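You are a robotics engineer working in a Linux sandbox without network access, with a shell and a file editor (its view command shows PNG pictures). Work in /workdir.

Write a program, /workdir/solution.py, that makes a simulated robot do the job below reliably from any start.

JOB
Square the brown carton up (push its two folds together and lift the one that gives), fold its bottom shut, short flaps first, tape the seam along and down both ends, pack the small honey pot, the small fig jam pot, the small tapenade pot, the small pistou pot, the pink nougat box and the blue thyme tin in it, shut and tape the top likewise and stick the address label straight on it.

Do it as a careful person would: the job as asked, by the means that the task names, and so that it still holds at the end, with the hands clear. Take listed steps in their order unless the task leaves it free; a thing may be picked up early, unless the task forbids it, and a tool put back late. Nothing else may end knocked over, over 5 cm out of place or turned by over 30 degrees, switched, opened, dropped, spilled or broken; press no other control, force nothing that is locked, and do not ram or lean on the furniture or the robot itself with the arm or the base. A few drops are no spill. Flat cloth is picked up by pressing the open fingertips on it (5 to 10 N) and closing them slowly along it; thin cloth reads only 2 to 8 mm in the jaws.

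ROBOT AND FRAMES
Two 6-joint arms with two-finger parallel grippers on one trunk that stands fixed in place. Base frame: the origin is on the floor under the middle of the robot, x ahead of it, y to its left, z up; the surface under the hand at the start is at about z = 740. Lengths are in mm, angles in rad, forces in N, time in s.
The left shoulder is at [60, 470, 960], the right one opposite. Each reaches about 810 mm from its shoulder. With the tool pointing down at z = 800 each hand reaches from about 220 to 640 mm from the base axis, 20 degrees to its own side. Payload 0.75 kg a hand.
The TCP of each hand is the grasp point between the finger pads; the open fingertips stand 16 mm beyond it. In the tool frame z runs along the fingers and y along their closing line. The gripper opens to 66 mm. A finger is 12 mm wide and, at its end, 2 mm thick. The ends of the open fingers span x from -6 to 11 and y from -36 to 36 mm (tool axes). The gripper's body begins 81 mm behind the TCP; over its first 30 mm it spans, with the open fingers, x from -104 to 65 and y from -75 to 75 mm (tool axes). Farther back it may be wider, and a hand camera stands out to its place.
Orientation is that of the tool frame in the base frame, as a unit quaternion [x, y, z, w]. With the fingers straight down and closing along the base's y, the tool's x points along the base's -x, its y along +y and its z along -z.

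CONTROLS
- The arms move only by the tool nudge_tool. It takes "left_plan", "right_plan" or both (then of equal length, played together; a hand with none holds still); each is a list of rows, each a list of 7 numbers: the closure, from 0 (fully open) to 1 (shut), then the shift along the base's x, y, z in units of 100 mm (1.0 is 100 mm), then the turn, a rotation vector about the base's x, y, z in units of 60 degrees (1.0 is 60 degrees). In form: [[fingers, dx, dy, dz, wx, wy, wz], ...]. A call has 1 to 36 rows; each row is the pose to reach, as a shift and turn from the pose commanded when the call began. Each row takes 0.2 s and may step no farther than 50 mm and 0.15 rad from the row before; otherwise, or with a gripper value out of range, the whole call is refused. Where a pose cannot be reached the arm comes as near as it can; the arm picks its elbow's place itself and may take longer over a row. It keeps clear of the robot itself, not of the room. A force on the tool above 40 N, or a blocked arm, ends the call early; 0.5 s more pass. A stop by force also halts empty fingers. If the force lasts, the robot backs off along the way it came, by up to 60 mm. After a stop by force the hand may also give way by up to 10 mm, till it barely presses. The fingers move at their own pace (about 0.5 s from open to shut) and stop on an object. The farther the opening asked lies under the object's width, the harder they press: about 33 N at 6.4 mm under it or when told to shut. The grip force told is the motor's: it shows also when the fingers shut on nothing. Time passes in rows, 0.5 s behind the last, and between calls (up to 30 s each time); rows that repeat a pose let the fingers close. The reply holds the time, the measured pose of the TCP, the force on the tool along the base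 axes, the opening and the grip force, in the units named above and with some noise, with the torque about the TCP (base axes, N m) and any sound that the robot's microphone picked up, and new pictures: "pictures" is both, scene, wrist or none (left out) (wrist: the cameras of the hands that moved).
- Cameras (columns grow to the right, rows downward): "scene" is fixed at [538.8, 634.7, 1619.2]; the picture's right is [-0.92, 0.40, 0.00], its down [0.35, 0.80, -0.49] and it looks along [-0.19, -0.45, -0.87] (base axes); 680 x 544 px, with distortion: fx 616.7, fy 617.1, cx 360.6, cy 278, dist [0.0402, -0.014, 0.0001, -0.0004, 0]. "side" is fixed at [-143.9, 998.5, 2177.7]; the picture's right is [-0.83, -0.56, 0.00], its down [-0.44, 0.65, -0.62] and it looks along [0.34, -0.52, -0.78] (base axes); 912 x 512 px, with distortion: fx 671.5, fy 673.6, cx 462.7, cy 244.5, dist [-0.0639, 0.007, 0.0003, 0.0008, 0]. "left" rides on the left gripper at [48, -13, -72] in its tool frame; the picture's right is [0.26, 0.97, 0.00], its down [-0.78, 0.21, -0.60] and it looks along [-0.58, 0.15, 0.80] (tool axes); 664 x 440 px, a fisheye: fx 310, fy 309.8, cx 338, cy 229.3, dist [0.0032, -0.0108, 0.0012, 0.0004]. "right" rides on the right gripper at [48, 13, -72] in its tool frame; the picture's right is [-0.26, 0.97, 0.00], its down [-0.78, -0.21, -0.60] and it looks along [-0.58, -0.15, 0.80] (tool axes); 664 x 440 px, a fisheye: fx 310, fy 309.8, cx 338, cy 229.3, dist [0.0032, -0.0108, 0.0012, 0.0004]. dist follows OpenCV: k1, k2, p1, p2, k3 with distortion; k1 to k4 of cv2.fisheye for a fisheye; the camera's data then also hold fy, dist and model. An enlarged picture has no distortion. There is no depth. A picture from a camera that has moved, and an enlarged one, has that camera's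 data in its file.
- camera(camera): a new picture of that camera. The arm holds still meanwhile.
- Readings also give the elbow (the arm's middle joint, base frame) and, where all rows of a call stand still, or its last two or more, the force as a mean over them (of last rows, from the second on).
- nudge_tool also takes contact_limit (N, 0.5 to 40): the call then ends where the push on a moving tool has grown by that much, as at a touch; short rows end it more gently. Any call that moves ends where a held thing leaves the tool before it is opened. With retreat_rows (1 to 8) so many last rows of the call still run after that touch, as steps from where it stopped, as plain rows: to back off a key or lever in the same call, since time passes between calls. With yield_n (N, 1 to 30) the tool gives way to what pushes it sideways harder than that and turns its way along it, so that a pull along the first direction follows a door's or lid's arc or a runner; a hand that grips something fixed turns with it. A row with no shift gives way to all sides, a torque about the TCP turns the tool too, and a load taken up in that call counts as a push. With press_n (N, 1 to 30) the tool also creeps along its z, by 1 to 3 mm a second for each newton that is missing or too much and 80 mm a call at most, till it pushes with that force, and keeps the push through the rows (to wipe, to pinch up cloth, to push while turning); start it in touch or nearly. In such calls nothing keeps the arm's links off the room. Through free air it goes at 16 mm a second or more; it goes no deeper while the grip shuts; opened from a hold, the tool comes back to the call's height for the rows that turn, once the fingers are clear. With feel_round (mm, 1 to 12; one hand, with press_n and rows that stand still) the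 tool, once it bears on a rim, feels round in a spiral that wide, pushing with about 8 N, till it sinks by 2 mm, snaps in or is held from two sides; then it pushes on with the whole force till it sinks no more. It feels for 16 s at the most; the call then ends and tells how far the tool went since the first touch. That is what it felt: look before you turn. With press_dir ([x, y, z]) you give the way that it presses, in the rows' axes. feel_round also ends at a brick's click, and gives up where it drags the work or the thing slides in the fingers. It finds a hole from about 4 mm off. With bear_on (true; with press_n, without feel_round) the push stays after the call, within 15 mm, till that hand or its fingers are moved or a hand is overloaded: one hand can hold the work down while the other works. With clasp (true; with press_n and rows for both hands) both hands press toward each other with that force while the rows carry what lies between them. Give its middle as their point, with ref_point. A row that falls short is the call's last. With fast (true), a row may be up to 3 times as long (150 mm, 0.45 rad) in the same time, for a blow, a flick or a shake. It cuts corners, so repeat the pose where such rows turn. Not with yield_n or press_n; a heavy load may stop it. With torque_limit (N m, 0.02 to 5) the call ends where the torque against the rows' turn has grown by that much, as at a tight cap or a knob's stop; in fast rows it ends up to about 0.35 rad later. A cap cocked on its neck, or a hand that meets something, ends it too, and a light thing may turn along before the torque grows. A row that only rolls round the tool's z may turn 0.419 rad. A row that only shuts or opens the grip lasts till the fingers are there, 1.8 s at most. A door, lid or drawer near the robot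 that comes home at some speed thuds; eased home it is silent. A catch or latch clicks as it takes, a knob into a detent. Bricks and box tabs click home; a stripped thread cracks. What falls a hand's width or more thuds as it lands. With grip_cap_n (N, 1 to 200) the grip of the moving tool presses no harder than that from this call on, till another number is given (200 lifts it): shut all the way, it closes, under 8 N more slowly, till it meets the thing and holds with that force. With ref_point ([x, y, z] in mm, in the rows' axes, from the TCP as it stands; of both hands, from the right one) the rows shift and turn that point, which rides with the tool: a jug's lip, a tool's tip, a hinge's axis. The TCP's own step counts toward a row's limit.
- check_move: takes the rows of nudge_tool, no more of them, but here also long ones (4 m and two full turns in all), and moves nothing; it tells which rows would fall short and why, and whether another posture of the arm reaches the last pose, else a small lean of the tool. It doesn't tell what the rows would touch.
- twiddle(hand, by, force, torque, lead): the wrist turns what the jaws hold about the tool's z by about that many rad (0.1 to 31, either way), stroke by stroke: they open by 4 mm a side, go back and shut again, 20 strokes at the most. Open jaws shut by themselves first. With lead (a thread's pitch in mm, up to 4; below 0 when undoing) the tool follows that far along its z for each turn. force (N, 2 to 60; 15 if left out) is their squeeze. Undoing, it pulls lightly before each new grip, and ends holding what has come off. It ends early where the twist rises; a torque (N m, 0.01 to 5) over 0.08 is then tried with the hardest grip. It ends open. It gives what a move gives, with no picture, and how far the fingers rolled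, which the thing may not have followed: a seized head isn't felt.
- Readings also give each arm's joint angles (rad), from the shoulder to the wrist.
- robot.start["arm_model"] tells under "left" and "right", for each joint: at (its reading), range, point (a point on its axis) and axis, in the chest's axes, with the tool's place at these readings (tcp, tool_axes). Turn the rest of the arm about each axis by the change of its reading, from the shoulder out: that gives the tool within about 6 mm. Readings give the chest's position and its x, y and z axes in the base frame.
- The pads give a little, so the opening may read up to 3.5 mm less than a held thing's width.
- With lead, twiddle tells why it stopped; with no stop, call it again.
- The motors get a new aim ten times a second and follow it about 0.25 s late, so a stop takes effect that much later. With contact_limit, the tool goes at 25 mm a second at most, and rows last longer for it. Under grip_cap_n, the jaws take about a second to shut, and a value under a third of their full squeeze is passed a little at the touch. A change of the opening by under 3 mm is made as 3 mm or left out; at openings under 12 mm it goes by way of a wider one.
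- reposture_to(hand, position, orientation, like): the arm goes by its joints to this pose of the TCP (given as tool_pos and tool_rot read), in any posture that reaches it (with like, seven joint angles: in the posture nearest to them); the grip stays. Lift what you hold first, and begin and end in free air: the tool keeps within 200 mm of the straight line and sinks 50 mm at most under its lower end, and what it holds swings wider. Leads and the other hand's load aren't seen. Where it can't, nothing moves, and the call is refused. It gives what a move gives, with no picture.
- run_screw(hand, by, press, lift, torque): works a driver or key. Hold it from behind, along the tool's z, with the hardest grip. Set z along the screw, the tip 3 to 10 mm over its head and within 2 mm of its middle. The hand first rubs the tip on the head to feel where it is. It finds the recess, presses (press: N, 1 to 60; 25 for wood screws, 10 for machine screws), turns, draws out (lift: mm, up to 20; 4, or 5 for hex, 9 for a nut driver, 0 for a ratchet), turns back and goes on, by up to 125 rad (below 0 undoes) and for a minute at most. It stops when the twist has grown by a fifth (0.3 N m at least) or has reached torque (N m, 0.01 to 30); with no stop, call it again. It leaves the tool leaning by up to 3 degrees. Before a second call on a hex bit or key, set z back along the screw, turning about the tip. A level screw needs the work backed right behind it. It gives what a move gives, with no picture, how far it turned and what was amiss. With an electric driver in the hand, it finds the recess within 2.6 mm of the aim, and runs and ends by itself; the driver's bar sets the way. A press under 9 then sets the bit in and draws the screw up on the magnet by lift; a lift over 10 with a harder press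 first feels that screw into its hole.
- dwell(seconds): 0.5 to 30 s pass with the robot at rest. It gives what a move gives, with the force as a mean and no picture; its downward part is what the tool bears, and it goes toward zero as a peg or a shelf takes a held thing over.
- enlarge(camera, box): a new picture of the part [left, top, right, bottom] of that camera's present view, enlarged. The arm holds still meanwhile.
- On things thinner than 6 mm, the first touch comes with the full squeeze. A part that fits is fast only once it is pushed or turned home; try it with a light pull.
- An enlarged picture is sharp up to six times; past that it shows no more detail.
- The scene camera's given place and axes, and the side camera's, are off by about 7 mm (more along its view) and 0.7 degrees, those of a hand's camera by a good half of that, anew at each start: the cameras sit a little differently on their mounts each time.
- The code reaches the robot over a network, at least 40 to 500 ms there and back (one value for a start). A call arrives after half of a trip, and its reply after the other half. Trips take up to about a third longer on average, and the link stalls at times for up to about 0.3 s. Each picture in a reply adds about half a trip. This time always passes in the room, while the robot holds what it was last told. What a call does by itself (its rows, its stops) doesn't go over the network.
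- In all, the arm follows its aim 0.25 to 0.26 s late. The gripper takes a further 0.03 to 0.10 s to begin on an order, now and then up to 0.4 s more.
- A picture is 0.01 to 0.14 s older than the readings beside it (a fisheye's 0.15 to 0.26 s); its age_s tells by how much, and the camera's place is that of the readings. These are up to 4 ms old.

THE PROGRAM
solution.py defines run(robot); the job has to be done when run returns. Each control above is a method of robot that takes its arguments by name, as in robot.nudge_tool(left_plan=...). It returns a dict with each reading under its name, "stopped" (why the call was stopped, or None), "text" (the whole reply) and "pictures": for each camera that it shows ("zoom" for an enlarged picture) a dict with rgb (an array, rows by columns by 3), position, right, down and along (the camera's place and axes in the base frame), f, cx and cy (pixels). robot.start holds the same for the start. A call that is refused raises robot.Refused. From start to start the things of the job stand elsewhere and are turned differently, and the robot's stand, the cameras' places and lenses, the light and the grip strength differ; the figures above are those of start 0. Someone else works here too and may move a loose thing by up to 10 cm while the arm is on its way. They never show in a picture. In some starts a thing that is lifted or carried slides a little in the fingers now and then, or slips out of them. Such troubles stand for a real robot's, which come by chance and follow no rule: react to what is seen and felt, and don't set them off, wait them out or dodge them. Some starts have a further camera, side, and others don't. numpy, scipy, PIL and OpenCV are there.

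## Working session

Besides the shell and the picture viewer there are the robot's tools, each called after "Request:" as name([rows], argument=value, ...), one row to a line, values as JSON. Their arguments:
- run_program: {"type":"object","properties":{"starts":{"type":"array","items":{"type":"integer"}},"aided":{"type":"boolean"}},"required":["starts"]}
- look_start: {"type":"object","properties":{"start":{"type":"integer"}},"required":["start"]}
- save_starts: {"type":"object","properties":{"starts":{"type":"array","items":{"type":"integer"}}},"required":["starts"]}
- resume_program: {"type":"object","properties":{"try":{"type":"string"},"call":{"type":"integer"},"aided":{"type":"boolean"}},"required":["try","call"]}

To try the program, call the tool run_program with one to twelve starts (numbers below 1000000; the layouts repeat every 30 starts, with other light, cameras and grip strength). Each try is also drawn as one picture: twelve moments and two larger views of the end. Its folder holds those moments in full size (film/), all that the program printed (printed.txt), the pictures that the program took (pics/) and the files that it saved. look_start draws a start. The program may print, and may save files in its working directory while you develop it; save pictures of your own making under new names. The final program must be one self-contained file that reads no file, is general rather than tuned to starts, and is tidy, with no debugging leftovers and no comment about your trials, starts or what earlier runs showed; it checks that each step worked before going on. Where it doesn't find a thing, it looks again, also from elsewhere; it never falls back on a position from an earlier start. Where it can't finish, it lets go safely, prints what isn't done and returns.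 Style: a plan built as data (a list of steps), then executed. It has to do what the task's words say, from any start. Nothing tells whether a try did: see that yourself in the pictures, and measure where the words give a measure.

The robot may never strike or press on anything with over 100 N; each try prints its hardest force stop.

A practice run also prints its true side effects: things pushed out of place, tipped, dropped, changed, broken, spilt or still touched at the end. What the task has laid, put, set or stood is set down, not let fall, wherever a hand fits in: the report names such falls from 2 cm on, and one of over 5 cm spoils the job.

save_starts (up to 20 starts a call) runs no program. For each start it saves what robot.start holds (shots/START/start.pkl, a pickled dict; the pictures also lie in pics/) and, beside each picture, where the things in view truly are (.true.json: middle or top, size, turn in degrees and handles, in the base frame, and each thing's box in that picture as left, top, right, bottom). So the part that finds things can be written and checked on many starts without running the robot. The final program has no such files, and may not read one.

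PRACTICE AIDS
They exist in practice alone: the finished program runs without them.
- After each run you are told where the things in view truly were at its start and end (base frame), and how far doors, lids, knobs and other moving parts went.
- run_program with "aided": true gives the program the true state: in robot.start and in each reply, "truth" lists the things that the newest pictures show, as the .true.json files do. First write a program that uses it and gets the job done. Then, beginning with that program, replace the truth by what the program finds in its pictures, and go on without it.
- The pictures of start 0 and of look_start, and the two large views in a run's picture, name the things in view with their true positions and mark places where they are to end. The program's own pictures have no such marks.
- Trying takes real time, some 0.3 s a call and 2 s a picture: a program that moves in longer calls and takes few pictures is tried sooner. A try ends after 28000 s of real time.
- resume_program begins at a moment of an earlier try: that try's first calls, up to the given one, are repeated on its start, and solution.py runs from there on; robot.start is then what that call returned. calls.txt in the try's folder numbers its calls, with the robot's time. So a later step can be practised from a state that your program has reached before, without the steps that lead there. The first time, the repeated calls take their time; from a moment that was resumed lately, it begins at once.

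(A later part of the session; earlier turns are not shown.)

```bash
cd /workdir && ls && wc -l lib/*.py
```

```text
cal1.py
cal2.py
dev.py
dry.py
dry2.py
dry3.py
exp
fr1.py
fr2.py
fr3.py
goods0.pkl
goods1.pkl
gv.pkl
k.py
lay.py
lib
mk.sh
mk2.sh
mk3.sh
mont.py
mv.py
off.py
old
pics
pr.sh
runs
shots
solution.py
src
st.py
start0
sub.py
t0.log
t1.log
t1.py
t10.py
t11.py
t12.py
t13.py
t14.py
t15.py
t16.py
t17.py
t18.py
t19.py
t2.py
t20.py
t21.py
t22.py
t23.py
t24.py
t25.py
t3.py
t30.py
t31.py
t32.py
t32_1.py
t32_3.py
t33.py
t34.py
t35.py
t36.py
t37.py
t38.py
t39.py
t4.py
t40.py
t41.py
t42.py
t43.py
t44.py
t45.py
t46.py
t47.py
t48.py
t49.py
t5.py
t50.py
t51.py
t52.py
t53.py
t54.py
t55.py
t56.py
t57.py
t58.py
t59.py
t6.py
t60.py
t61.py
t62.py
t63.py
t64.py
t65.py
t66.py
t67.py
t68.py
t69.py
t7.py
t70.py
t71.py
t72.pkl
t72.py
t72.txt
t73.py
t74.pkl
t74.py
t75.py
t76.py
t77.pkl
t77.py
t78.py
t79.py
t8.py
t80.py
t81.py
t82.py
t83.py
t84.py
t85.py
t86.py
t87.py
t88.py
t89.py
t9.py
t90.py
t91.py
t92.py
tr.py
v
vv.py
    97 lib/a_geo.py
   194 lib/b_arm.py
   165 lib/c_rig.py
    90 lib/d_things.py
   179 lib/e_sight.py
   283 lib/e_view.py
   203 lib/f_eyes.py
   614 lib/g_job.py
    40 lib/h_plan.py
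    10 lib/i_run.py
   153 lib/z_dev.py
  2028 total
```

```bash
cd /workdir && cat lib/g_job.py
```

```text
# ---------------------------------------------------------------- the work

SQUARED_Y = -14  # where the carton stands once it is squared
GUN_ROLL = [(0, 0, 0), (8, 3, 0), (16, 6, 0), (30, 10, -3), (45, 15, -6), (60, 22, -10), (70, 30, -14)]  # from lying to held
GUN_CREEP = vec(8, 0, 0)  # how far the gun works its way out of the grip while taping
LANDING, TOP_END = 91, 93  # how far from the seam's middle the roller comes down on it and leaves it
LEG_START, LEG_END, LEG_PRESS = 25, 53, 5.6  # the roller's way on an end wall, below its height on the seam, and its push
LABEL_ASIDE = 38  # from the seam to the label's middle


class Job(Eyes):
    """The steps of the job. Each looks before it acts, and checks what it has done."""

    level = 0  # how much higher than expected the right hand has felt the flat carton
    holding = False  # whether the left hand lies on the carton's flaps
    labelled = False  # whether the label has been brought to the carton
    gun_home, stowed = None, True  # where the tape gun belongs, and whether it has been left there
    nod = slid = 0  # how far the tape gun has turned and slid in the grip
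    veer = 0  # how far its roller has been seen to veer aside on the far end
    sway = drift = 0  # how far the carton's top has swayed aside on the open flaps below, and how much of that along the seam
    doubted = None  # a place at which one of the goods was not made out from close by

    def attempt(self, title, method, args):
        """Do a step. If it fails, take the hands back, look at the carton again and try anew. Tells whether it worked."""
        for again in range(5):
            try:
                if again:
                    self.recover()
                getattr(self, method)(**args)
                return True
            except Trouble as trouble:
                print(f'Could not {title}: {trouble}.')
        return False

    def recover(self):
        free = ['right'] if self.holding else HANDS
        for h in free:
            self.withdraw(h)
        if self.carton and not self.holding:
            self.see_carton('left')

    def give_up(self):
        """Put the tape gun down if it is held, and take the hands away."""
        acts = [(self.put_gun, ())] * (self.arms['right'].load is not None) + [(self.withdraw, (h,)) for h in HANDS] + [(self.park, (HANDS,))]
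        for act, args in acts:
            try:
                act(*args)
            except Trouble as trouble:
                print(f'While letting go: {trouble}.')

    def park(self, hands):
        for h in hands:
            self.travel(h, tip_at(vec(340, 340 * SIDE[h], 980), DOWN, 0))

    def pinch_flap(self, hand, pose):
        """Slide the half-open fingers over a flap's edge and shut them on it."""
        self.go(**{hand: (*pose[:2], .5)}, step=16)
        self.go(**{hand: (*pose[:2], 1)}, hold=2)
        if not 1 < self.arms[hand].gap < 6:
            raise Trouble(f'the {hand} hand missed the flap')

    # ------------------------------------------------------------ squaring

    def squaring(self, place, along, angle, press=0, bend=0, off=(0, 0), up=(0, 0)):
        """Both hands at the folds of the carton, which lay flat at this place and is open by an angle. The right one presses
        toward the wall's foot and bends the creases; the left one holds against it and slides the carton toward the table's middle."""
        origin, axes = frame(place)
        slide = (SQUARED_Y - place[1]) * np.interp(angle, (20, 60), (0, 1))
        force = press * vec(0, cos(angle), -sin(angle)) + bend * vec(0, sin(angle), cos(angle))
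        against = force[1] - .4 * force[2] * np.interp(angle, (15, 25, 60, 70, 86), (0, 1, 1, 0, -.5))
        left = vec(along, LONG + CARD * sin(angle) + off[0] + slide, 2.5 + up[0])
        right = vec(along, slide - LONG - 2 * WIDE * cos(angle) - off[1], CARD - .4 + 2 * WIDE * sin(angle) + up[1] + self.level)
        tilts = np.interp(angle, (30, 60, 84), (17, 22, 28)), np.interp(angle, (10, 45, 87, 112), (14, 35, 40, 32))
        return {'left': tip_at(origin + axes @ left, axes @ rot(X, -tilts[0]) @ aim(-Z, -Y), 1, (9, 0, 16), axes @ (-max(against, 0) * Y)),
                'right': tip_at(origin + axes @ right, axes @ rot(X, tilts[1]) @ DOWN, 0, (0, -33, 16), axes @ force)}

    def squaring_ease(self, place, along):
        way = [self.squaring(place, along, 2, off=(7, 7))] + [self.squaring(place, along, a) for a in (12, 20, 32, 50, 86)]
        rim = box_skin(flat_boxes(place)[0], 15)
        room = min(box_distance(rim, b).min() for b in self.obstacles(but=('table', 'carton')))
        return sum(self.ease(h, [w[h] for w in way], ['carton']) for h in HANDS) - max(0, .4 - room / 40) ** 2

    def slide_flat(self):
        """Slide the flat carton, by two fingertips on it, to where the hands get at both its folds."""
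        options = [(vec(x, y, 0), along) for x in (360, 380, 400) for y in range(50, 160, 10) for along in (0, -25)]
        goal, self.along = max(options, key=lambda o: self.squaring_ease(*o) - abs(o[0] - (405, 90, 0)).sum() / 5000 + o[1] / 5000)
        for _ in range(4):
            place = self.see_flat()
            if (abs(place - goal) < (10, 6, 2.5)).all():
                return

            def tips(t, up=0, force=0):
                out = {}
                for h, y in (('left', 20), ('right', -220)):
                    a, b, p = (origin + axes @ vec(0, y, 12 + up) for origin, axes in map(frame, (place, goal, place + t * (goal - place))))
                    out[h] = tip_at(p, rot(X, -8 * SIDE[h]) @ DOWN, 1, force=force * (.4 * (t > 0) * (b - a) / max(norm(b - a), 5) - Z))
                return out

            for h in HANDS:
                self.travel(h, tips(0, 70)[h], tips(1)[h])
            self.go(**tips(0), step=15)
            self.go(**tips(0, 0, 9))
            self.level = np.clip(self.lag('right')[2], -2.5, 2.5)
            self.go(**{h: [tips(t, 0, 9)[h] for t in (.02, .25, .5, .75, 1)] for h in HANDS}, step=8)
            self.go(**{h: [tips(1)[h], tips(1, 70)[h]] for h in HANDS}, step=15)
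            self.flat, self.things['carton'] = goal, flat_boxes(goal)
        raise Trouble('the flat carton does not slide into place')

    def square(self):
        """Push the two folds together, lift the right one, and bend the walls on past square so that they stay."""
        def hands(*state, **more):
            return self.squaring(self.flat, self.along, *state, **more)

        def opening(*angles):
            way = [hands(a, np.interp(a, (60, 86, 95, 102, 112, 125), (16, 25, 25, 15, 8, 3)), .089 * min(a, 62) + cos(a)) for a in angles]
            return {h: [w[h] for w in way] for h in HANDS}

        def in_folds():
            return sum(norm(self.lag(h)[1:]) for h in HANDS) < 10

        for h in HANDS:
            self.travel(h, hands(2, off=(7, 7), up=(60, 60))[h], *opening(12, 50, 86, 135)[h])
        self.go(**hands(2, off=(7, 7), up=(6, 5)), step=12)
        self.settle(*HANDS)
        self.go(**hands(2, off=(7, 7)), step=3)
        self.go(**hands(2), step=3)
        self.go(**hands(2, 16), hold=1)
        caught = in_folds()
        if caught:
            self.go(**opening(7), step=3, hold=1)
            self.go(**opening(12, 20, 30), step=6)
        if not in_folds():
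            back = [hands(a) for a in (30, 20, 10) if caught] + [hands(4), hands(4, off=(8, 8)), hands(4, off=(8, 8), up=(60, 60))]
            self.go(**{h: [w[h] for w in back] for h in HANDS}, step=10)
            self.slide_flat()
            self.level += 1 if caught else -1.5
            raise Trouble('the flat carton does not open')
        self.go(**opening(45, 60, 72, 86), step=8)
        self.go(left=hands(86, off=(14, 0), up=(3, 0))['left'], right=opening(94)['right'], step=5)
        self.go(left=[hands(86, off=(y, 0), up=(z, 0))['left'] for y, z in ((18, 45), (95, 150), (190, 230))])
        self.go(right=opening(102, 112, 125, 135.5)['right'], step=8)
        self.call('dwell', seconds=7)
        self.go(right=[hands(a, 0, bend, up=(0, up))['right'] for a, bend, up in ((130, 3, 1), (115, 1, 1), (100, 0, 2), (90, 0, 3), (78, 0, 4))], step=6)
        self.go(right=hands(76, off=(0, 20), up=(0, 50))['right'], step=12)
        self.expect(Carton((self.flat[0], SQUARED_Y), rot(Z, self.flat[2]) @ LYING))
        if abs(self.see_carton('left').skew) > 18:
            raise Trouble('the carton does not stay square')

    # ------------------------------------------------------------ moving the carton

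    def tip(self, place, axes, contact):
        """Clasp the carton by its sides, lift it a little, tip it by a quarter turn and set it down at a place."""
        start = self.carton
        if start.axes[:, 2] @ axes[:, 2] > .7:
            return
        across = np.round(start.axes.T @ Y * .7)
        half, before = abs(across @ vec(LONG, WIDE, 0)) + 1.5, start.axes @ across
        yaw = wrap(heading(axes @ across) - heading(before))
        turn = np.degrees(logm(rot(Z, -yaw) @ axes @ start.axes.T) @ before)
        down = -Z * np.sign(start.axes[2, 2] + axes[2, 2])

        def hands(t, up=0, out=0, force=0):
            carton = start.but(start.middle[:2] + t * (place - start.middle[:2]), rot(Z, yaw * t) @ rot(before, turn * t) @ start.axes)
            p, side, eye = carton.at(*contact) + up * Z, carton.axes @ across, carton.axes @ down
            lean = 11 * eye[2]
            return {'left': tip_at(p + (half + out) * side, aim(-cos(lean) * side - sin(lean) * eye, eye), 0, force=-force * side),
                    'right': tip_at(p - (half + out) * side, aim(cos(11) * side - sin(11) * Z, -Z), 1, force=force * side)}

        way = [hands(0, 0, 0, 10)] + [hands(t, 15, 0, 10) for t in np.linspace(0, 1, 10)] + [hands(1, 0, 0, 10)]
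        for h in HANDS:
            self.travel(h, hands(0, 15, 25)[h], *[w[h] for w in way])
        self.go(**hands(0, 0, 3), step=10)
        self.guesses = [start.but(place, axes)]
        self.go(**way[0])
        self.go(**way[1], step=12)
        self.go(**{h: [w[h] for w in way[2:]] for h in HANDS}, step=12, turn=5)
        self.go(**hands(1))
        self.go(**hands(1, 15, 25), step=10)
        self.expect(self.guesses.pop())
        self.see_carton('left')

    def other_end(self):
        """From here on, work on the end that is still open."""
        self.expect(Carton(self.carton.middle, self.carton.axes @ rot(Y, 180), lower=90))
        self.drift = 0

    def swing(self, place):
        """Take the carton by a long flap and turn it till its seam runs away from the robot."""
        start = self.carton

        def hand(t, back=0, grip=1, up=0):
            carton = start.but(start.middle[:2] + t * (place - start.middle[:2]), rot(Z, (1 - t) * heading(start.axes[:, 0])))
            crease, axes = carton.flap('left')
            R = carton.axes @ rot(Y, 15 - 37 * t) @ DOWN
            return tip_at(crease + 66 * axes[:, 1] - back * R[:, 2] + up * Z, R, grip)

        self.park(['right'])
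        self.travel('left', hand(0, 55, .5), hand(.5), hand(1))
        self.pinch_flap('left', hand(0))
        self.go(left=[hand(t, up=2) for t in np.linspace(0, 1, 6)] + [hand(1)], step=12, turn=4)
        self.go(left=hand(1, 0, .6), hold=2)
        self.go(left=[hand(1, 42, .6), (hand(1, 42)[0] + vec(-20, 50, 10), None)])
        self.expect(start.but(place, EYE3))
        self.see_carton('left')

    def push(self, hand, wall, place, slope):
        """Push the upright carton by a wall to a place, with the tips of an open hand that slopes down toward it."""
        start = self.carton

        def at(t, out=0, up=0, force=0):
            carton = start.but(start.middle[:2] + t * (place - start.middle[:2]), rot(Z, heading(start.axes[:, 0]) * max(0, 1 - 2 * t)))
            middle, axes, _ = carton.wall(wall)
            away = axes[:, 2]
            return tip_at(middle + (CARD / 2 + out) * away + (24 + up) * Z, aim(-cos(slope) * away - sin(slope) * Z, -Z), 0, (-2, 0, 16), -force * away)

        self.travel(hand, at(0, 25, 25), at(0), at(1))
        self.go(**{hand: [at(0, 5)] + [at(t, force=2) for t in (.25, .5, 1)]}, step=8)
        self.go(**{hand: at(1, 25, 25)})
        self.expect(start.but(place, EYE3))
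        self.see_carton(hand)

    def shove(self, hand, place, slope):
        """Push the carton sideways to a place, and then away from the robot if it has come too near."""
        self.park([OTHER[hand]])
        self.push(hand, hand, place, slope)
        if self.carton.middle[0] < place[0] - 9:
            self.push(hand, 'near', vec(place[0], self.carton.middle[1]), 62)
        if norm(self.carton.middle[:2] - place) > 20:
            raise Trouble('the carton does not slide into place')

    # ------------------------------------------------------------ the flaps

    def fold_short(self, most, tilts, lean, aside):
        """Push both short flaps in at once, on past level, so that they stay well bent. The left hand takes the far one.
        Tilts, lean and aside give, over the flaps' angle, how each hand stands to get there."""
        carton = self.carton

        def hand(h, angle, off=3, up=65):
            name = 'far' if h == 'left' else 'near'
            crease, axes = carton.flap(name, angle)
            out, side = carton.wall(name)[1][:, 2], carton.axes[:, 1] * SIDE[h]
            tilt, over, along = (np.interp(angle, (0, 45, 80, most), row[h]) for row in (tilts, lean, aside))
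            back = cos(tilt) * (cos(over) * Z + sin(over) * side) + sin(tilt) * out
            return tip_at(crease + up * axes[:, 1] + off * axes[:, 2] + along * side, aim(-back, -out), 1, (9 if angle < tilt + 45 else 4, 0, 16))

        def both(angles, *more):
            return {h: [hand(h, a, *more) for a in angles] for h in HANDS}

        for h in HANDS:
            self.travel(h, hand(h, 0, 16, 105 if tilts[h][0] < 20 else 80), *both((0, 60, most))[h])
        self.go(**both([0], 14), step=10)
        self.go(**both(np.linspace(0, most, 10)), step=8, hold=1)
        rest = .58 * (most - 9)
        self.go(**both(np.linspace(most, rest - 12, 6)), step=10)
        self.go(**both([rest - 20], 25, 85))
        self.expect(carton.but(far=rest, near=rest, skew=0))
        seen = self.see_carton('left')
        if min(seen.flaps['far'], seen.flaps['near']) < 35:
            raise Trouble('the short flaps do not stay bent')

    def holder(self, x, y, z, force=0, along=0, grip=0):
        """The left hand lying low across the carton's end, its fingertips at this place above the creases."""
        axes = self.carton.axes
        return tip_at(self.carton.at(x, y, RIM + z), axes @ aim(-sin(60) * Y - cos(60) * Z, Z), grip, (0, 0, 16), axes @ vec(along, 0, -force))

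    def fold_long(self, tilt, most, eye):
        """Hold the short flaps down, fold each long flap over them by its end, and leave the left hand lying on both."""
        carton = self.carton

        def presser(z):
            R = carton.axes @ rot(X, max(0, z - 50) * .3) @ aim(-Z, Y)
< truncated lines 273-363 >
... GUN_ROLL[-2::-1]], step=10, turn=4)
        self.go(right=(None, None, .3), hold=2)
        self.shift('right', 90 * Z)
        self.things['gun'] = gun_boxes(self.gun)

    def stow_gun(self):
        """Put the tape gun down, and see that it lies where it belongs."""
        if not self.arms['right'].load:
            self.take_gun()
        self.put_gun()
        self.see_gun(self.gun, (110, 110, 45), 320)
        self.stowed = norm((self.gun - self.gun_home)[:2]) < 35 and abs(self.gun - self.gun_home)[2] < 20
        if not self.stowed:
            raise Trouble('the tape gun is not back in its place')

    def roller(self, x, z, pitch, along=0, down=0):
        """The right hand with the gun's roller at this place on the seam, where it pushes along it and down.
        Under load the gun twists, nods and slides in the grip, and the hand makes up for that."""
        G = self.carton.axes @ rot(Y, pitch) @ rot(X, 90)
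        reach, force = -G @ GUN_HOLD, self.carton.axes @ vec(along, 0, -down)
        torque = np.cross(reach, force) / 1000
        moment = (torque + np.cross(G @ vec(85, 15, 0), 3.9 * Z) / 1000) @ G[:, 2]
        twist = np.sign(moment) * np.interp(abs(moment), (0, .5, .8, 1.1), (0, 1.5, 9.5, 14))
        return (self.carton.at(x, self.sway, RIM + 2 + ROLLER + z) - reach - self.slid * G[:, 0],
                G @ rot(Z, twist) @ rot(Y, -self.nod) @ GUN_GRIP, None, np.r_[force, torque])

    def tape(self, **how):
        """Tape the seam and both ends, take the hands back, and see that the strip is there."""
        arm = self.arms['right']
        if self.nod or not arm.load:
            self.take_gun()
        if not self.holding:
            self.travel('left', self.holder(12, -40, 110), self.holder(12, -15, 3))
            self.go(left=self.holder(12, -40, 70), step=10)
            self.hold_down()
        self.holding, self.guesses = False, [self.carton.but(left=53, right=53)]
        try:
            self.roll_tape(**how)
        finally:
            p, R = arm.pose()
            x = (p - R @ GUN_GRIP.T @ GUN_HOLD - self.carton.middle) @ self.carton.axes[:, 0]
            out = -25 if x < -LONG else 10 if x > LONG else 0
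            self.go(right=[(p + self.carton.axes @ vec(out, 0, 7), R, None, NO_PUSH), self.roller(x + 1.8 * out, 32, np.interp(x, (-100, 0), (60, 90))),
                           self.roller(min(x + 1.8 * out, 80), 100, 55)], step=8)
            x, y, _ = (self.arms['left'].tip() - self.carton.middle) @ self.carton.axes
            self.go(left=[self.holder(x, y, 3), self.holder(x - 10, y + 40, 70)])
            self.go(right=[self.gun_pose(85, 40, -5, 260, 170), self.gun_pose(75, 35, -14, 100)], step=15)
        if min(self.see_carton('left').flaps.values()) < 90:
            raise Trouble('the flaps have sprung open')
        for part, point, where in (('seam', (0, 0, RIM), (130, 60, 280)), ('near', (-LONG, 0, RIM - 25), (125, 30, 230)),
                                   ('far', (LONG, 0, RIM - 25), (68, 30, 220))):
            self.find(f'the tape ({part})', lambda view: is_taped(view, self.carton, part), 'left', self.carton.at(*point), *where)

    def roll_tape(self, weight, lead, pitch):
        """Roll a strip up the far end, along the seam and down the near end, and cut it there, while the left hand bears on
        the flaps with a weight. The roller starts a lead to the right, as it veers left. On the near end the gun has this pitch."""
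        carton, end, off, self.sway = self.carton, LONG + CARD + ROLLER, np.zeros(2), 0

        def roller(x, z, *more):
            return self.roller(x + off[0], z + off[1], *more)

        def lag():
            return self.lag('right', -GUN_HOLD @ GUN_GRIP) @ carton.axes

        def press(way, x, z, pitch, along, down, nod=0):
            """Press the roller this way on a face, and note how far from its expected place that is met."""
            touch = roller(x, z, pitch)
            self.nod += nod
            self.go(right=[touch, roller(x, z, pitch, along, down)], step=5, turn=3)
            if lag() @ way > 13:
                raise Trouble('the roller slipped off the carton')
            off[:] += np.clip(lag() @ way, -12, 12) * way[::2]
            self.go(right=roller(x, z, pitch, along, down), step=5)

        def aside(view, z):
            return roller_aside(view, carton, LANDING, z, lag()[1]) - lag()[1]

        def steer(right):
            self.nod += np.degrees(right / -GUN_HOLD[0])

        x, y, _ = (self.arms['left'].tip() - carton.middle) @ carton.axes
        self.go(left=self.holder(x, y, 3, weight, 3))
        self.go(right=[roller(end, 45, 80), roller(LANDING, 35, 100), roller(LANDING, 16, 100)], step=20, turn=4)
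        steer(.6 * aside(self.view('left'), 14 + lag()[2]) + lead + self.veer)
        self.go(right=[roller(LANDING + 15, 22, 95), roller(end + 16, 18, 85), roller(end + 10, -LEG_END, 92), roller(end + 5, -LEG_END, 92)],
                step=15, turn=4)
        press(-X, end, -LEG_END, 92, -LEG_PRESS, 0)
        self.go(right=roller(end, -12, 92, -LEG_PRESS), step=5)
        off[0], self.nod, self.slid = 0, self.nod + 4, 5
        self.go(right=[roller(end - 8, -17, 96), roller(end - 8, 14, 100), roller(LANDING, 14, 100)], step=6, turn=3)
        press(-Z, LANDING, 0, 100, -1, 8)
        view = self.view('left')
        left, sway = aside(view, 0), top_aside(view, carton)
        steer(left)
        self.sway, self.veer = sway, self.veer + np.clip(left / 2, -4, 6) * (abs(left) < 20)
        if abs(left - sway) > 5:
            self.go(right=[roller(LANDING, 5, 100), roller(LANDING, 0, 100), roller(LANDING, 0, 100, -1, 8)], step=5)
        self.go(left=[self.holder(x, y, 10), self.holder(x, 10, 14), self.holder(0, 58, 14), self.holder(0, 58, 3, 14)], step=8)
        self.sway += self.drift / 2
        self.go(right=roller(-TOP_END, 0, 100, -1, 8), step=8)
        self.go(right=[roller(-TOP_END, 1, 100), roller(-97, 3, 70), roller(-97, 3, pitch)], left=self.holder(0, 58, 3, weight, -3), step=10, turn=5)
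        self.sway = top_aside(self.view('left'), carton)
        self.drift = self.sway - sway
        self.go(right=[roller(-112, 3, pitch), roller(-end - 6, -9, pitch), roller(-end - 6, -LEG_START, pitch)], step=5)
        off[1] -= np.clip(lag()[2], 0, 8)
        press(X, -end, -LEG_START, pitch, LEG_PRESS, 1, 6)
        self.go(right=roller(-end, -LEG_END, pitch, LEG_PRESS, 1), step=5)
        self.go(right=[roller(-end, -LEG_END, 48, 5), roller(-end - 2, -LEG_END, 56, 4), roller(-end - 5, -LEG_END, 64, 4)], step=8, turn=4)

    # ------------------------------------------------------------ the goods

    def pack(self, name, spot, grips):
        """Set one of the goods on a spot of the carton's floor. Grips are the ways the hand can stand there: yaw, pitch, lean."""
        end, span = self.carton.at(*spot, CARD / 2 - SHORT_RIM), 120 if name in self.packed else 30
        if name not in self.packed:
            self.fetch(name, end, grips)
        self.packed[name] = self.find(f'the packed {name}', lambda view: place_good(view, name, end, span, end[2]), 'left', self.carton.middle, 110, 82, 300)

    def fetch(self, name, end, grips):
        arm, carton, size = self.arms['left'], self.carton, GOODS[name]
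        hold = vec(0 if size is POT else 14, 0, size[2] - 18)

        def closure(spare):
            return max(0, 1 - (size[1] + spare) / 66)

        def hand(p, axes, grip, up=0, closed=None):
            return tip_at(p + axes @ hold + up * Z, axes @ grip, closed)

        def way(place, turn, grip):
            start, axes = frame((*place[:2], place[2] + turn), BOARD)
            back, clear = wrap(heading(carton.axes[:, 0]) - place[2] - turn), (start[1] - carton.middle[1] - 195) / (start[1] - end[1])
            return [hand(start, axes, grip, up, closed) for up, closed in ((60, closure(17)), (40, None), (0, None), (60, None))] + [
                hand(start + t * (end - start), rot(Z, back * t) @ axes, grip, 205) for t in np.linspace(np.clip(clear, 0, .5), 1, 4)]

        place = self.see_good(name, self.goods[name], 300)
        options = [(turn, rot(Z, yaw) @ aim(-Z, X) @ rot(Y, pitch) @ rot(X, lean), k) for k, (yaw, pitch, lean) in enumerate(grips)
                   for turn in range(0, 360, 20 if size is POT else 180)]
        turn, grip, _ = max(options, key=lambda o: self.ease('left', way(place, *o[:2]), [name, 'board']) - abs(wrap(place[2] + o[0])) / 20000 - .03 * o[2])
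        above, hover, *rest = way(place, turn, grip)
        self.travel('left', above, *rest, hand(end, carton.axes, grip))
        self.go(left=hover, step=15)
        self.settle('left')
        seen = place_good(self.view('left'), name, place, 30, BOARD)
        if seen is None and self.doubted is not None and norm((place - self.doubted)[:2]) < 4:
            seen = place
        if seen is None or norm((seen - place)[:2]) > 14 or abs(wrap(seen[2] - place[2], 180)) > 12:
            self.doubted = place
            raise Trouble(f'the {name} is not where it was')
        place = vec(*seen[:2], place[2] + wrap(seen[2] - place[2], 180))
        _, hover, down, *carry = way(place, turn, grip)
        self.go(left=[hover, down], step=8)
        if self.lag('left')[2] > 7:
            raise Trouble(f'the fingers did not get round the {name}')
        self.go(left=(None, None, 1), hold=5, limits={'grip_cap_n': 12})
        if abs(arm.gap - size[1] + 2) > 6:
            self.go(left=(None, None, closure(17)), hold=2, limits={'grip_cap_n': 200})
            raise Trouble(f'the hand missed the {name}')
        del self.things[name]
        arm.cargo, arm.load = (box_skin(good_box(name, place), 15) - down[0]) @ down[1], (.1, 16 * Z)
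        inside = (arm.skin(arm.follow([*carry, hand(end, carton.axes, grip)], arm.q)[-1:], size[1] + 8)[0] - carton.middle) @ carton.axes
        inside = inside[inside[:, 2] < RIM + FLAP]
        middle = end - carton.axes @ ((inside.min(0) + inside.max(0)) / 2 * [1, 1, 0])
        try:
            self.go(left=[*carry, hand(middle, carton.axes, grip, 205)])
            self.settle('left')
            self.go(left=[hand(p, carton.axes, grip, up) for p, up in ((middle, 56), (end, 50), (end, 10))], step=12)
            self.go(left=hand(end, carton.axes, grip, -5), step=4)
            if self.lag('left')[2] > 16:
                raise Trouble(f'the {name} does not reach the floor of the carton')
        except Trouble:
            here = arm.pose()[0]
            if arm.load:
                back = carry[:1] + [w for w in carry[1:] if norm((w[0] - down[0])[:2]) < norm((here - down[0])[:2])]
                self.go(left=[(vec(*here[:2], back[-1][0][2]), None), *back[::-1], down], step=15)
            elif abs(here[1] - carton.middle[1]) < WIDE:
                self.packed[name] = end
            arm.unload()
            self.go(left=(None, None, closure(12)), hold=3, limits={'grip_cap_n': 200})
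            raise
        arm.unload()
        self.packed[name] = end
        self.go(left=hand(end, carton.axes, grip, -3, closure(9)), hold=3)
        self.go(left=[hand(p, carton.axes, grip, up) for p, up in ((end, 40), (middle, 56), (middle, 205))], step=15, limits={'grip_cap_n': 200})

    # ------------------------------------------------------------ the label

    def wiper(self, x, y, z, force=0):
        return self.holder(x, LABEL_ASIDE + y, 3 + z, force, grip=.6)

    def see_label(self, z, droop, span):
        """How far the label is off its place, z above the carton and drooping by an angle, as the left hand's camera sees it."""
        p, level = self.carton.at(0, LABEL_ASIDE, RIM + 2 + z), rot(self.carton.axes[:, 1], -droop)
        place = vec(*p[:2], heading(self.carton.axes[:, 0]))

        def measure(view):
            view.camera = p + level @ (view.camera[0] - p), level @ view.camera[1]
            return place_label(view, place, span, p[2])

        return self.find('the label', measure, 'left', p, 130, 70, 260) - place

    def lay_label(self):
        """Take the label by its free end, lay it along the seam on one flap and press its other end on."""
        self.label = self.find('the label', lambda view: place_label(view, self.label, (110, 110, 25)), 'right', vec(*self.label[:2], LABEL_TOP), 160, 60, 240)
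        origin, axes = frame(self.label, LABEL_TOP)
        self.things['feeder'], off = feeder_boxes(self.label), np.zeros(3)

        def hand(tilt):
            return rot(Y, tilt) @ rot(Z, -15) @ aim(X, Y)

        def pinch(x, z, tilt, grip=None):
            return tip_at(origin + axes @ vec(x - LABEL_HALF[0] + 13, 0, z), axes @ hand(tilt), grip)

        def lay(x, z, tilt):
            turn = rot(Z, -off[2])
            middle = self.carton.at(0, LABEL_ASIDE, RIM + 2 + z) - turn @ vec(*off[:2], 0)
            return tip_at(middle + turn @ self.carton.axes[:, 0] * x, turn @ self.carton.axes @ hand(tilt))

        self.travel('right', pinch(-38, 15, 22, .6), pinch(0, 0, 22), lay(-38, 70, 5), lay(-42, 6, 22))
        self.go(right=pinch(-25, 6, 22))
        self.settle('right')
        self.go(right=pinch(0, 0, 22), step=8)
        self.go(right=(None, None, 1), hold=3)
        self.go(right=[pinch(-4, 8, 19), pinch(-15, 38, 14)], step=5)
        self.go(right=[pinch(-25, 90, 8), lay(-38, 70, 5)], step=15)
        self.settle('right')
        try:
            off[:] = self.see_label(60, 16, (25, 25, 27))
        except Trouble:
            self.go(right=[pinch(-25, 90, 8), pinch(-15, 38, 14), pinch(0, 2, 20), pinch(0, 2, 20, .6), pinch(-38, 15, 22)], step=10)
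            raise
        self.labelled, self.things['label'] = True, [box((-60, -50, 0), (60, 50, 70), self.carton.at(0, LABEL_ASIDE, RIM), self.carton.axes)]
        self.travel('left', self.wiper(27, 120, 70), self.wiper(27, 0, 0))
        del self.things['label']
        self.go(right=lay(-38, 45, 7), step=10)
        self.go(right=[lay(-38, 28, 7), lay(-41, 14, 15), lay(-42, 6, 22)], step=4, turn=3)
        self.go(left=[self.wiper(27, 0, 30), self.wiper(27, 0, 0), self.wiper(27, 0, 0, 8)], step=10)
        self.go(left=self.wiper(12, 0, 0, 8), step=5)
        self.go(right=(None, None, .85), hold=2)
        self.go(right=[lay(-68, 6, 22), lay(-74, 25, 22)], step=5)
        self.go(right=[lay(-85, 50, 22), lay(-115, 85, 22)])

    def stick_label(self):
        """Lay the label on, wipe it down from end to end, and see that it is straight."""
        if self.labelled:
            self.travel('left', self.wiper(12, 0, 50), self.wiper(12, 0, 0))
            self.go(left=[self.wiper(12, 0, 0), self.wiper(12, 0, 0, 8)], step=10)
        else:
            self.lay_label()
        self.go(left=[self.wiper(-34, 0, 0, 8), self.wiper(34, 0, 0, 8)], step=8)
        self.go(left=[self.wiper(34, 0, 0), self.wiper(34, 0, 20), self.wiper(20, 130, 90)])
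        if abs(self.see_label(0, 0, (40, 40, 27))[2]) > 8:
            raise Trouble('the label is not straight')
```

```bash
cd /workdir && sed -n 268,366p lib/g_job.py && cat lib/h_plan.py lib/i_run.py
```

```text
        """Hold the short flaps down, fold each long flap over them by its end, and leave the left hand lying on both."""
        carton = self.carton

        def presser(z):
            R = carton.axes @ rot(X, max(0, z - 50) * .3) @ aim(-Z, Y)
            return tip_at(carton.at(0, -20 - max(0, z - 65) / 2, RIM + z), R, 0)

        def pinch(h, angle, back=0, grip=1):
            crease, axes = carton.flap(h, angle)
            R = carton.axes @ rot(X, angle * SIDE[h]) @ aim(sin(tilt) * X - cos(tilt) * Z, eye * Z)
            return tip_at(crease + 70 * axes[:, 1] - 78 * carton.axes[:, 0] - back * R[:, 2], R, grip)

        def fold(h):
            first = carton.flaps[h]
            self.travel(h, pinch(h, first, 65, .5), *[pinch(h, a) for a in (first, 40, most)])
            self.pinch_flap(h, pinch(h, first))
            self.go(**{h: [pinch(h, a) for a in np.linspace(first, most, 6)[1:]]}, step=10)

        def on_flap(angle, off=3):
            return self.holder(15, WIDE + 2 - 60 * sin(angle) + off * cos(angle), 60 * cos(angle) + off * sin(angle))

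        rest, short_free = carton.flaps['left'], carton.flaps['right'] < 20
        if short_free:
            self.travel('right', presser(120), presser(0))
            self.go(right=[presser(90), presser(65)])
            self.go(right=presser(-10), step=10)
            self.expect(carton.but(far=96, near=96))
            fold('left')
            rest = max(rest, .58 * (most - 9))
            self.go(left=[pinch('left', most - 15), pinch('left', rest)], step=10)
            self.go(left=pinch('left', rest, 0, .6), hold=2)
            self.go(left=pinch('left', rest, 65, .6))
            self.expect(self.carton.but(left=rest))
        self.travel('left', on_flap(rest, 50), on_flap(90))
        self.go(left=[on_flap(rest, 8)] + [on_flap(a) for a in np.linspace(rest, 90, 5)] + [self.holder(15, 37, 3, 6)], step=10)
        self.expect(self.carton.but(left=89))
        if short_free:
            self.go(right=[presser(5), presser(65), presser(90), presser(120)])
        fold('right')
        height = 72 * cos(most) / sin(most) + 2
        self.go(left=[self.holder(15, 37, 3), self.holder(15, 35, height + 20), self.holder(15, -25, height + 16), self.holder(15, -25, height)], step=10)
        self.go(right=pinch('right', most, 0, .85), hold=2)
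        self.go(right=[pinch('right', most, 38, .85), (pinch('right', most, 38)[0] + vec(-8, -25, 50), None)])
        self.hold_down()
        self.see_carton('right')
        self.holding = True

    def hold_down(self):
        self.go(left=[self.holder(12, -18, 3), self.holder(12, -18, 3, 10)], step=5, hold=1)
        if self.lag('left')[2] > 16:
            raise Trouble('the flaps do not go down')
        self.expect(self.carton.but(far=90, near=90, left=90, right=90))

    # ------------------------------------------------------------ the tape

    def gun_pose(self, roll, pitch, yaw, up=0, aside=0):
        """The right hand with the gun at its place on the table, rolled onto its belly and raised by its handle."""
        origin, axes = frame(self.gun)
        G = axes @ rot(Z, yaw) @ rot(Y, pitch) @ rot(X, roll)
        origin = origin + axes @ vec(-min(10, roll), aside, up - (GUN_RIM @ G.T)[:, 2].min())
        return origin + G @ GUN_HOLD, G @ GUN_GRIP

    def take_gun(self):
        arm = self.arms['right']
        if arm.load:
            self.put_gun()
        self.see_gun(self.gun, (110, 110, 45), 320)
        p, R = self.gun_pose(0, 0, 0)
        self.travel('right', (p + 90 * Z, R, .3), (p, R))
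        self.go(right=(p + 55 * Z, R))
        self.settle('right')
        seen = place_gun(self.view('right'), self.gun, (12, 12, 4))
        if seen is None:
            raise Trouble('the tape gun is not where it was')
        if self.gun_home is None or self.stowed and norm((seen - self.gun_home)[:2]) > 35:
            self.gun_home = seen
        self.gun, self.stowed = seen, False
        p, R = self.gun_pose(0, 0, 0)
        self.go(right=[(p + 30 * Z, R), (p, R)], step=12)
        self.go(right=(p, R, 1), hold=3, limits={'grip_cap_n': 200})
        if not 18 < arm.gap < 28:
            raise Trouble('the hand missed the tape gun')
        del self.things['gun']
        self.nod = self.slid = 0
        arm.cargo = (np.vstack([box_skin(b) for b in GUN_BOXES]) - GUN_HOLD) @ GUN_GRIP
        self.go(right=[self.gun_pose(*r) for r in GUN_ROLL[1:]], step=10, turn=4)
        arm.load = .4, GUN_GRIP.T @ vec(85, 15, -3)
        self.go(right=self.gun_pose(75, 35, -14, 100), step=10)
        self.gun = self.gun_home - GUN_CREEP

    def put_gun(self):
        arm = self.arms['right']
        self.go(right=self.gun_pose(*GUN_ROLL[-1], 25), step=15)
        self.go(right=self.gun_pose(*GUN_ROLL[-1]), step=6)
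        arm.unload()
        self.go(right=[self.gun_pose(*r) for r in GUN_ROLL[-2::-1]], step=10, turn=4)
        self.go(right=(None, None, .3), hold=2)
        self.shift('right', 90 * Z)
        self.things['gun'] = gun_boxes(self.gun)

# ---------------------------------------------------------------- the plan

def both(*row):
    return {'left': row, 'right': row}


PLAN = [
    ('find the flat carton', 'calibrate', {}),
    ('find the goods, the tape gun and the label', 'survey', {}),
    ('slide the flat carton clear', 'slide_flat', {}),
    ('square the carton up', 'square', {}),
    ('stand it on its top', 'tip', dict(place=vec(410, 30), axes=rot(Z, 90), contact=(0, -40, 0))),
    ('fold the short bottom flaps', 'fold_short', dict(most=128, tilts=both(45, 45, 38, 16), lean=both(0, 0, 0, 0), aside=both(0, 0, 0, 0))),
    ('turn the seam away from the robot', 'swing', dict(place=vec(402, -48))),
    ('fold the long bottom flaps', 'fold_long', dict(tilt=75, most=82, eye=1)),
    ('take the tape gun', 'take_gun', {}),
    ('tape the bottom', 'tape', dict(weight=25, lead=4, pitch=38)),
    ('put the tape gun back', 'stow_gun', {}),
    ('turn to the top', 'other_end', {}),
    ('lay the carton on its end wall', 'tip', dict(place=vec(390, 0), axes=rot(Y, 90), contact=(-40, 0, -15))),
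    ('stand it on its bottom', 'tip', dict(place=vec(392, 28), axes=EYE3, contact=(-45, 0, 30))),
    ('push it toward the goods', 'shove', dict(hand='right', place=vec(398, 75), slope=30)),
    ('pack the honey pot', 'pack', dict(name='honey pot', spot=(65, -31), grips=[(342, 21, -8)])),
    ('pack the fig jam pot', 'pack', dict(name='fig jam pot', spot=(65, 31), grips=[(30, 24, 4)])),
    ('pack the tapenade pot', 'pack', dict(name='tapenade pot', spot=(7, -33), grips=[(150, -18, 12)])),
    ('pack the pistou pot', 'pack', dict(name='pistou pot', spot=(7, 33), grips=[(210, -18, -12)])),
    ('pack the nougat box', 'pack', dict(name='nougat box', spot=(-62, -27), grips=[(180, 9, 12), (0, -30, -10)])),
    ('pack the thyme tin', 'pack', dict(name='thyme tin', spot=(-62, 27), grips=[(180, 9, -12), (0, -30, 10)])),
    ('fold the short top flaps', 'fold_short', dict(most=112, tilts={'left': (0, -3, 0, 6), 'right': (35, 37, 36, 32)},
                                                    lean={'left': (20, 10, 3, 3), 'right': (20, 15, 7, 7)},
                                                    aside={'left': (15, -8, -4, -4), 'right': (-20, -10, -7, -7)})),
    ('push the carton toward the tape gun', 'shove', dict(hand='left', place=vec(400, -28), slope=13)),
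    ('fold the long top flaps', 'fold_long', dict(tilt=60, most=61, eye=-1)),
    ('take the tape gun', 'take_gun', {}),
    ('tape the top', 'tape', dict(weight=20, lead=10, pitch=42)),
    ('put the tape gun back', 'stow_gun', {}),
    ('stick the label on', 'stick_label', {}),
    ('take the hands away', 'park', dict(hands=HANDS)),
]


def run(robot):
    job = Job(robot)
    for k, step in enumerate(PLAN):
        if not job.attempt(*step):
            job.give_up()
            print('Not done:', '; '.join(title for title, _, _ in PLAN[k:]))
            return
    print('The carton is packed, taped and labelled.')
```

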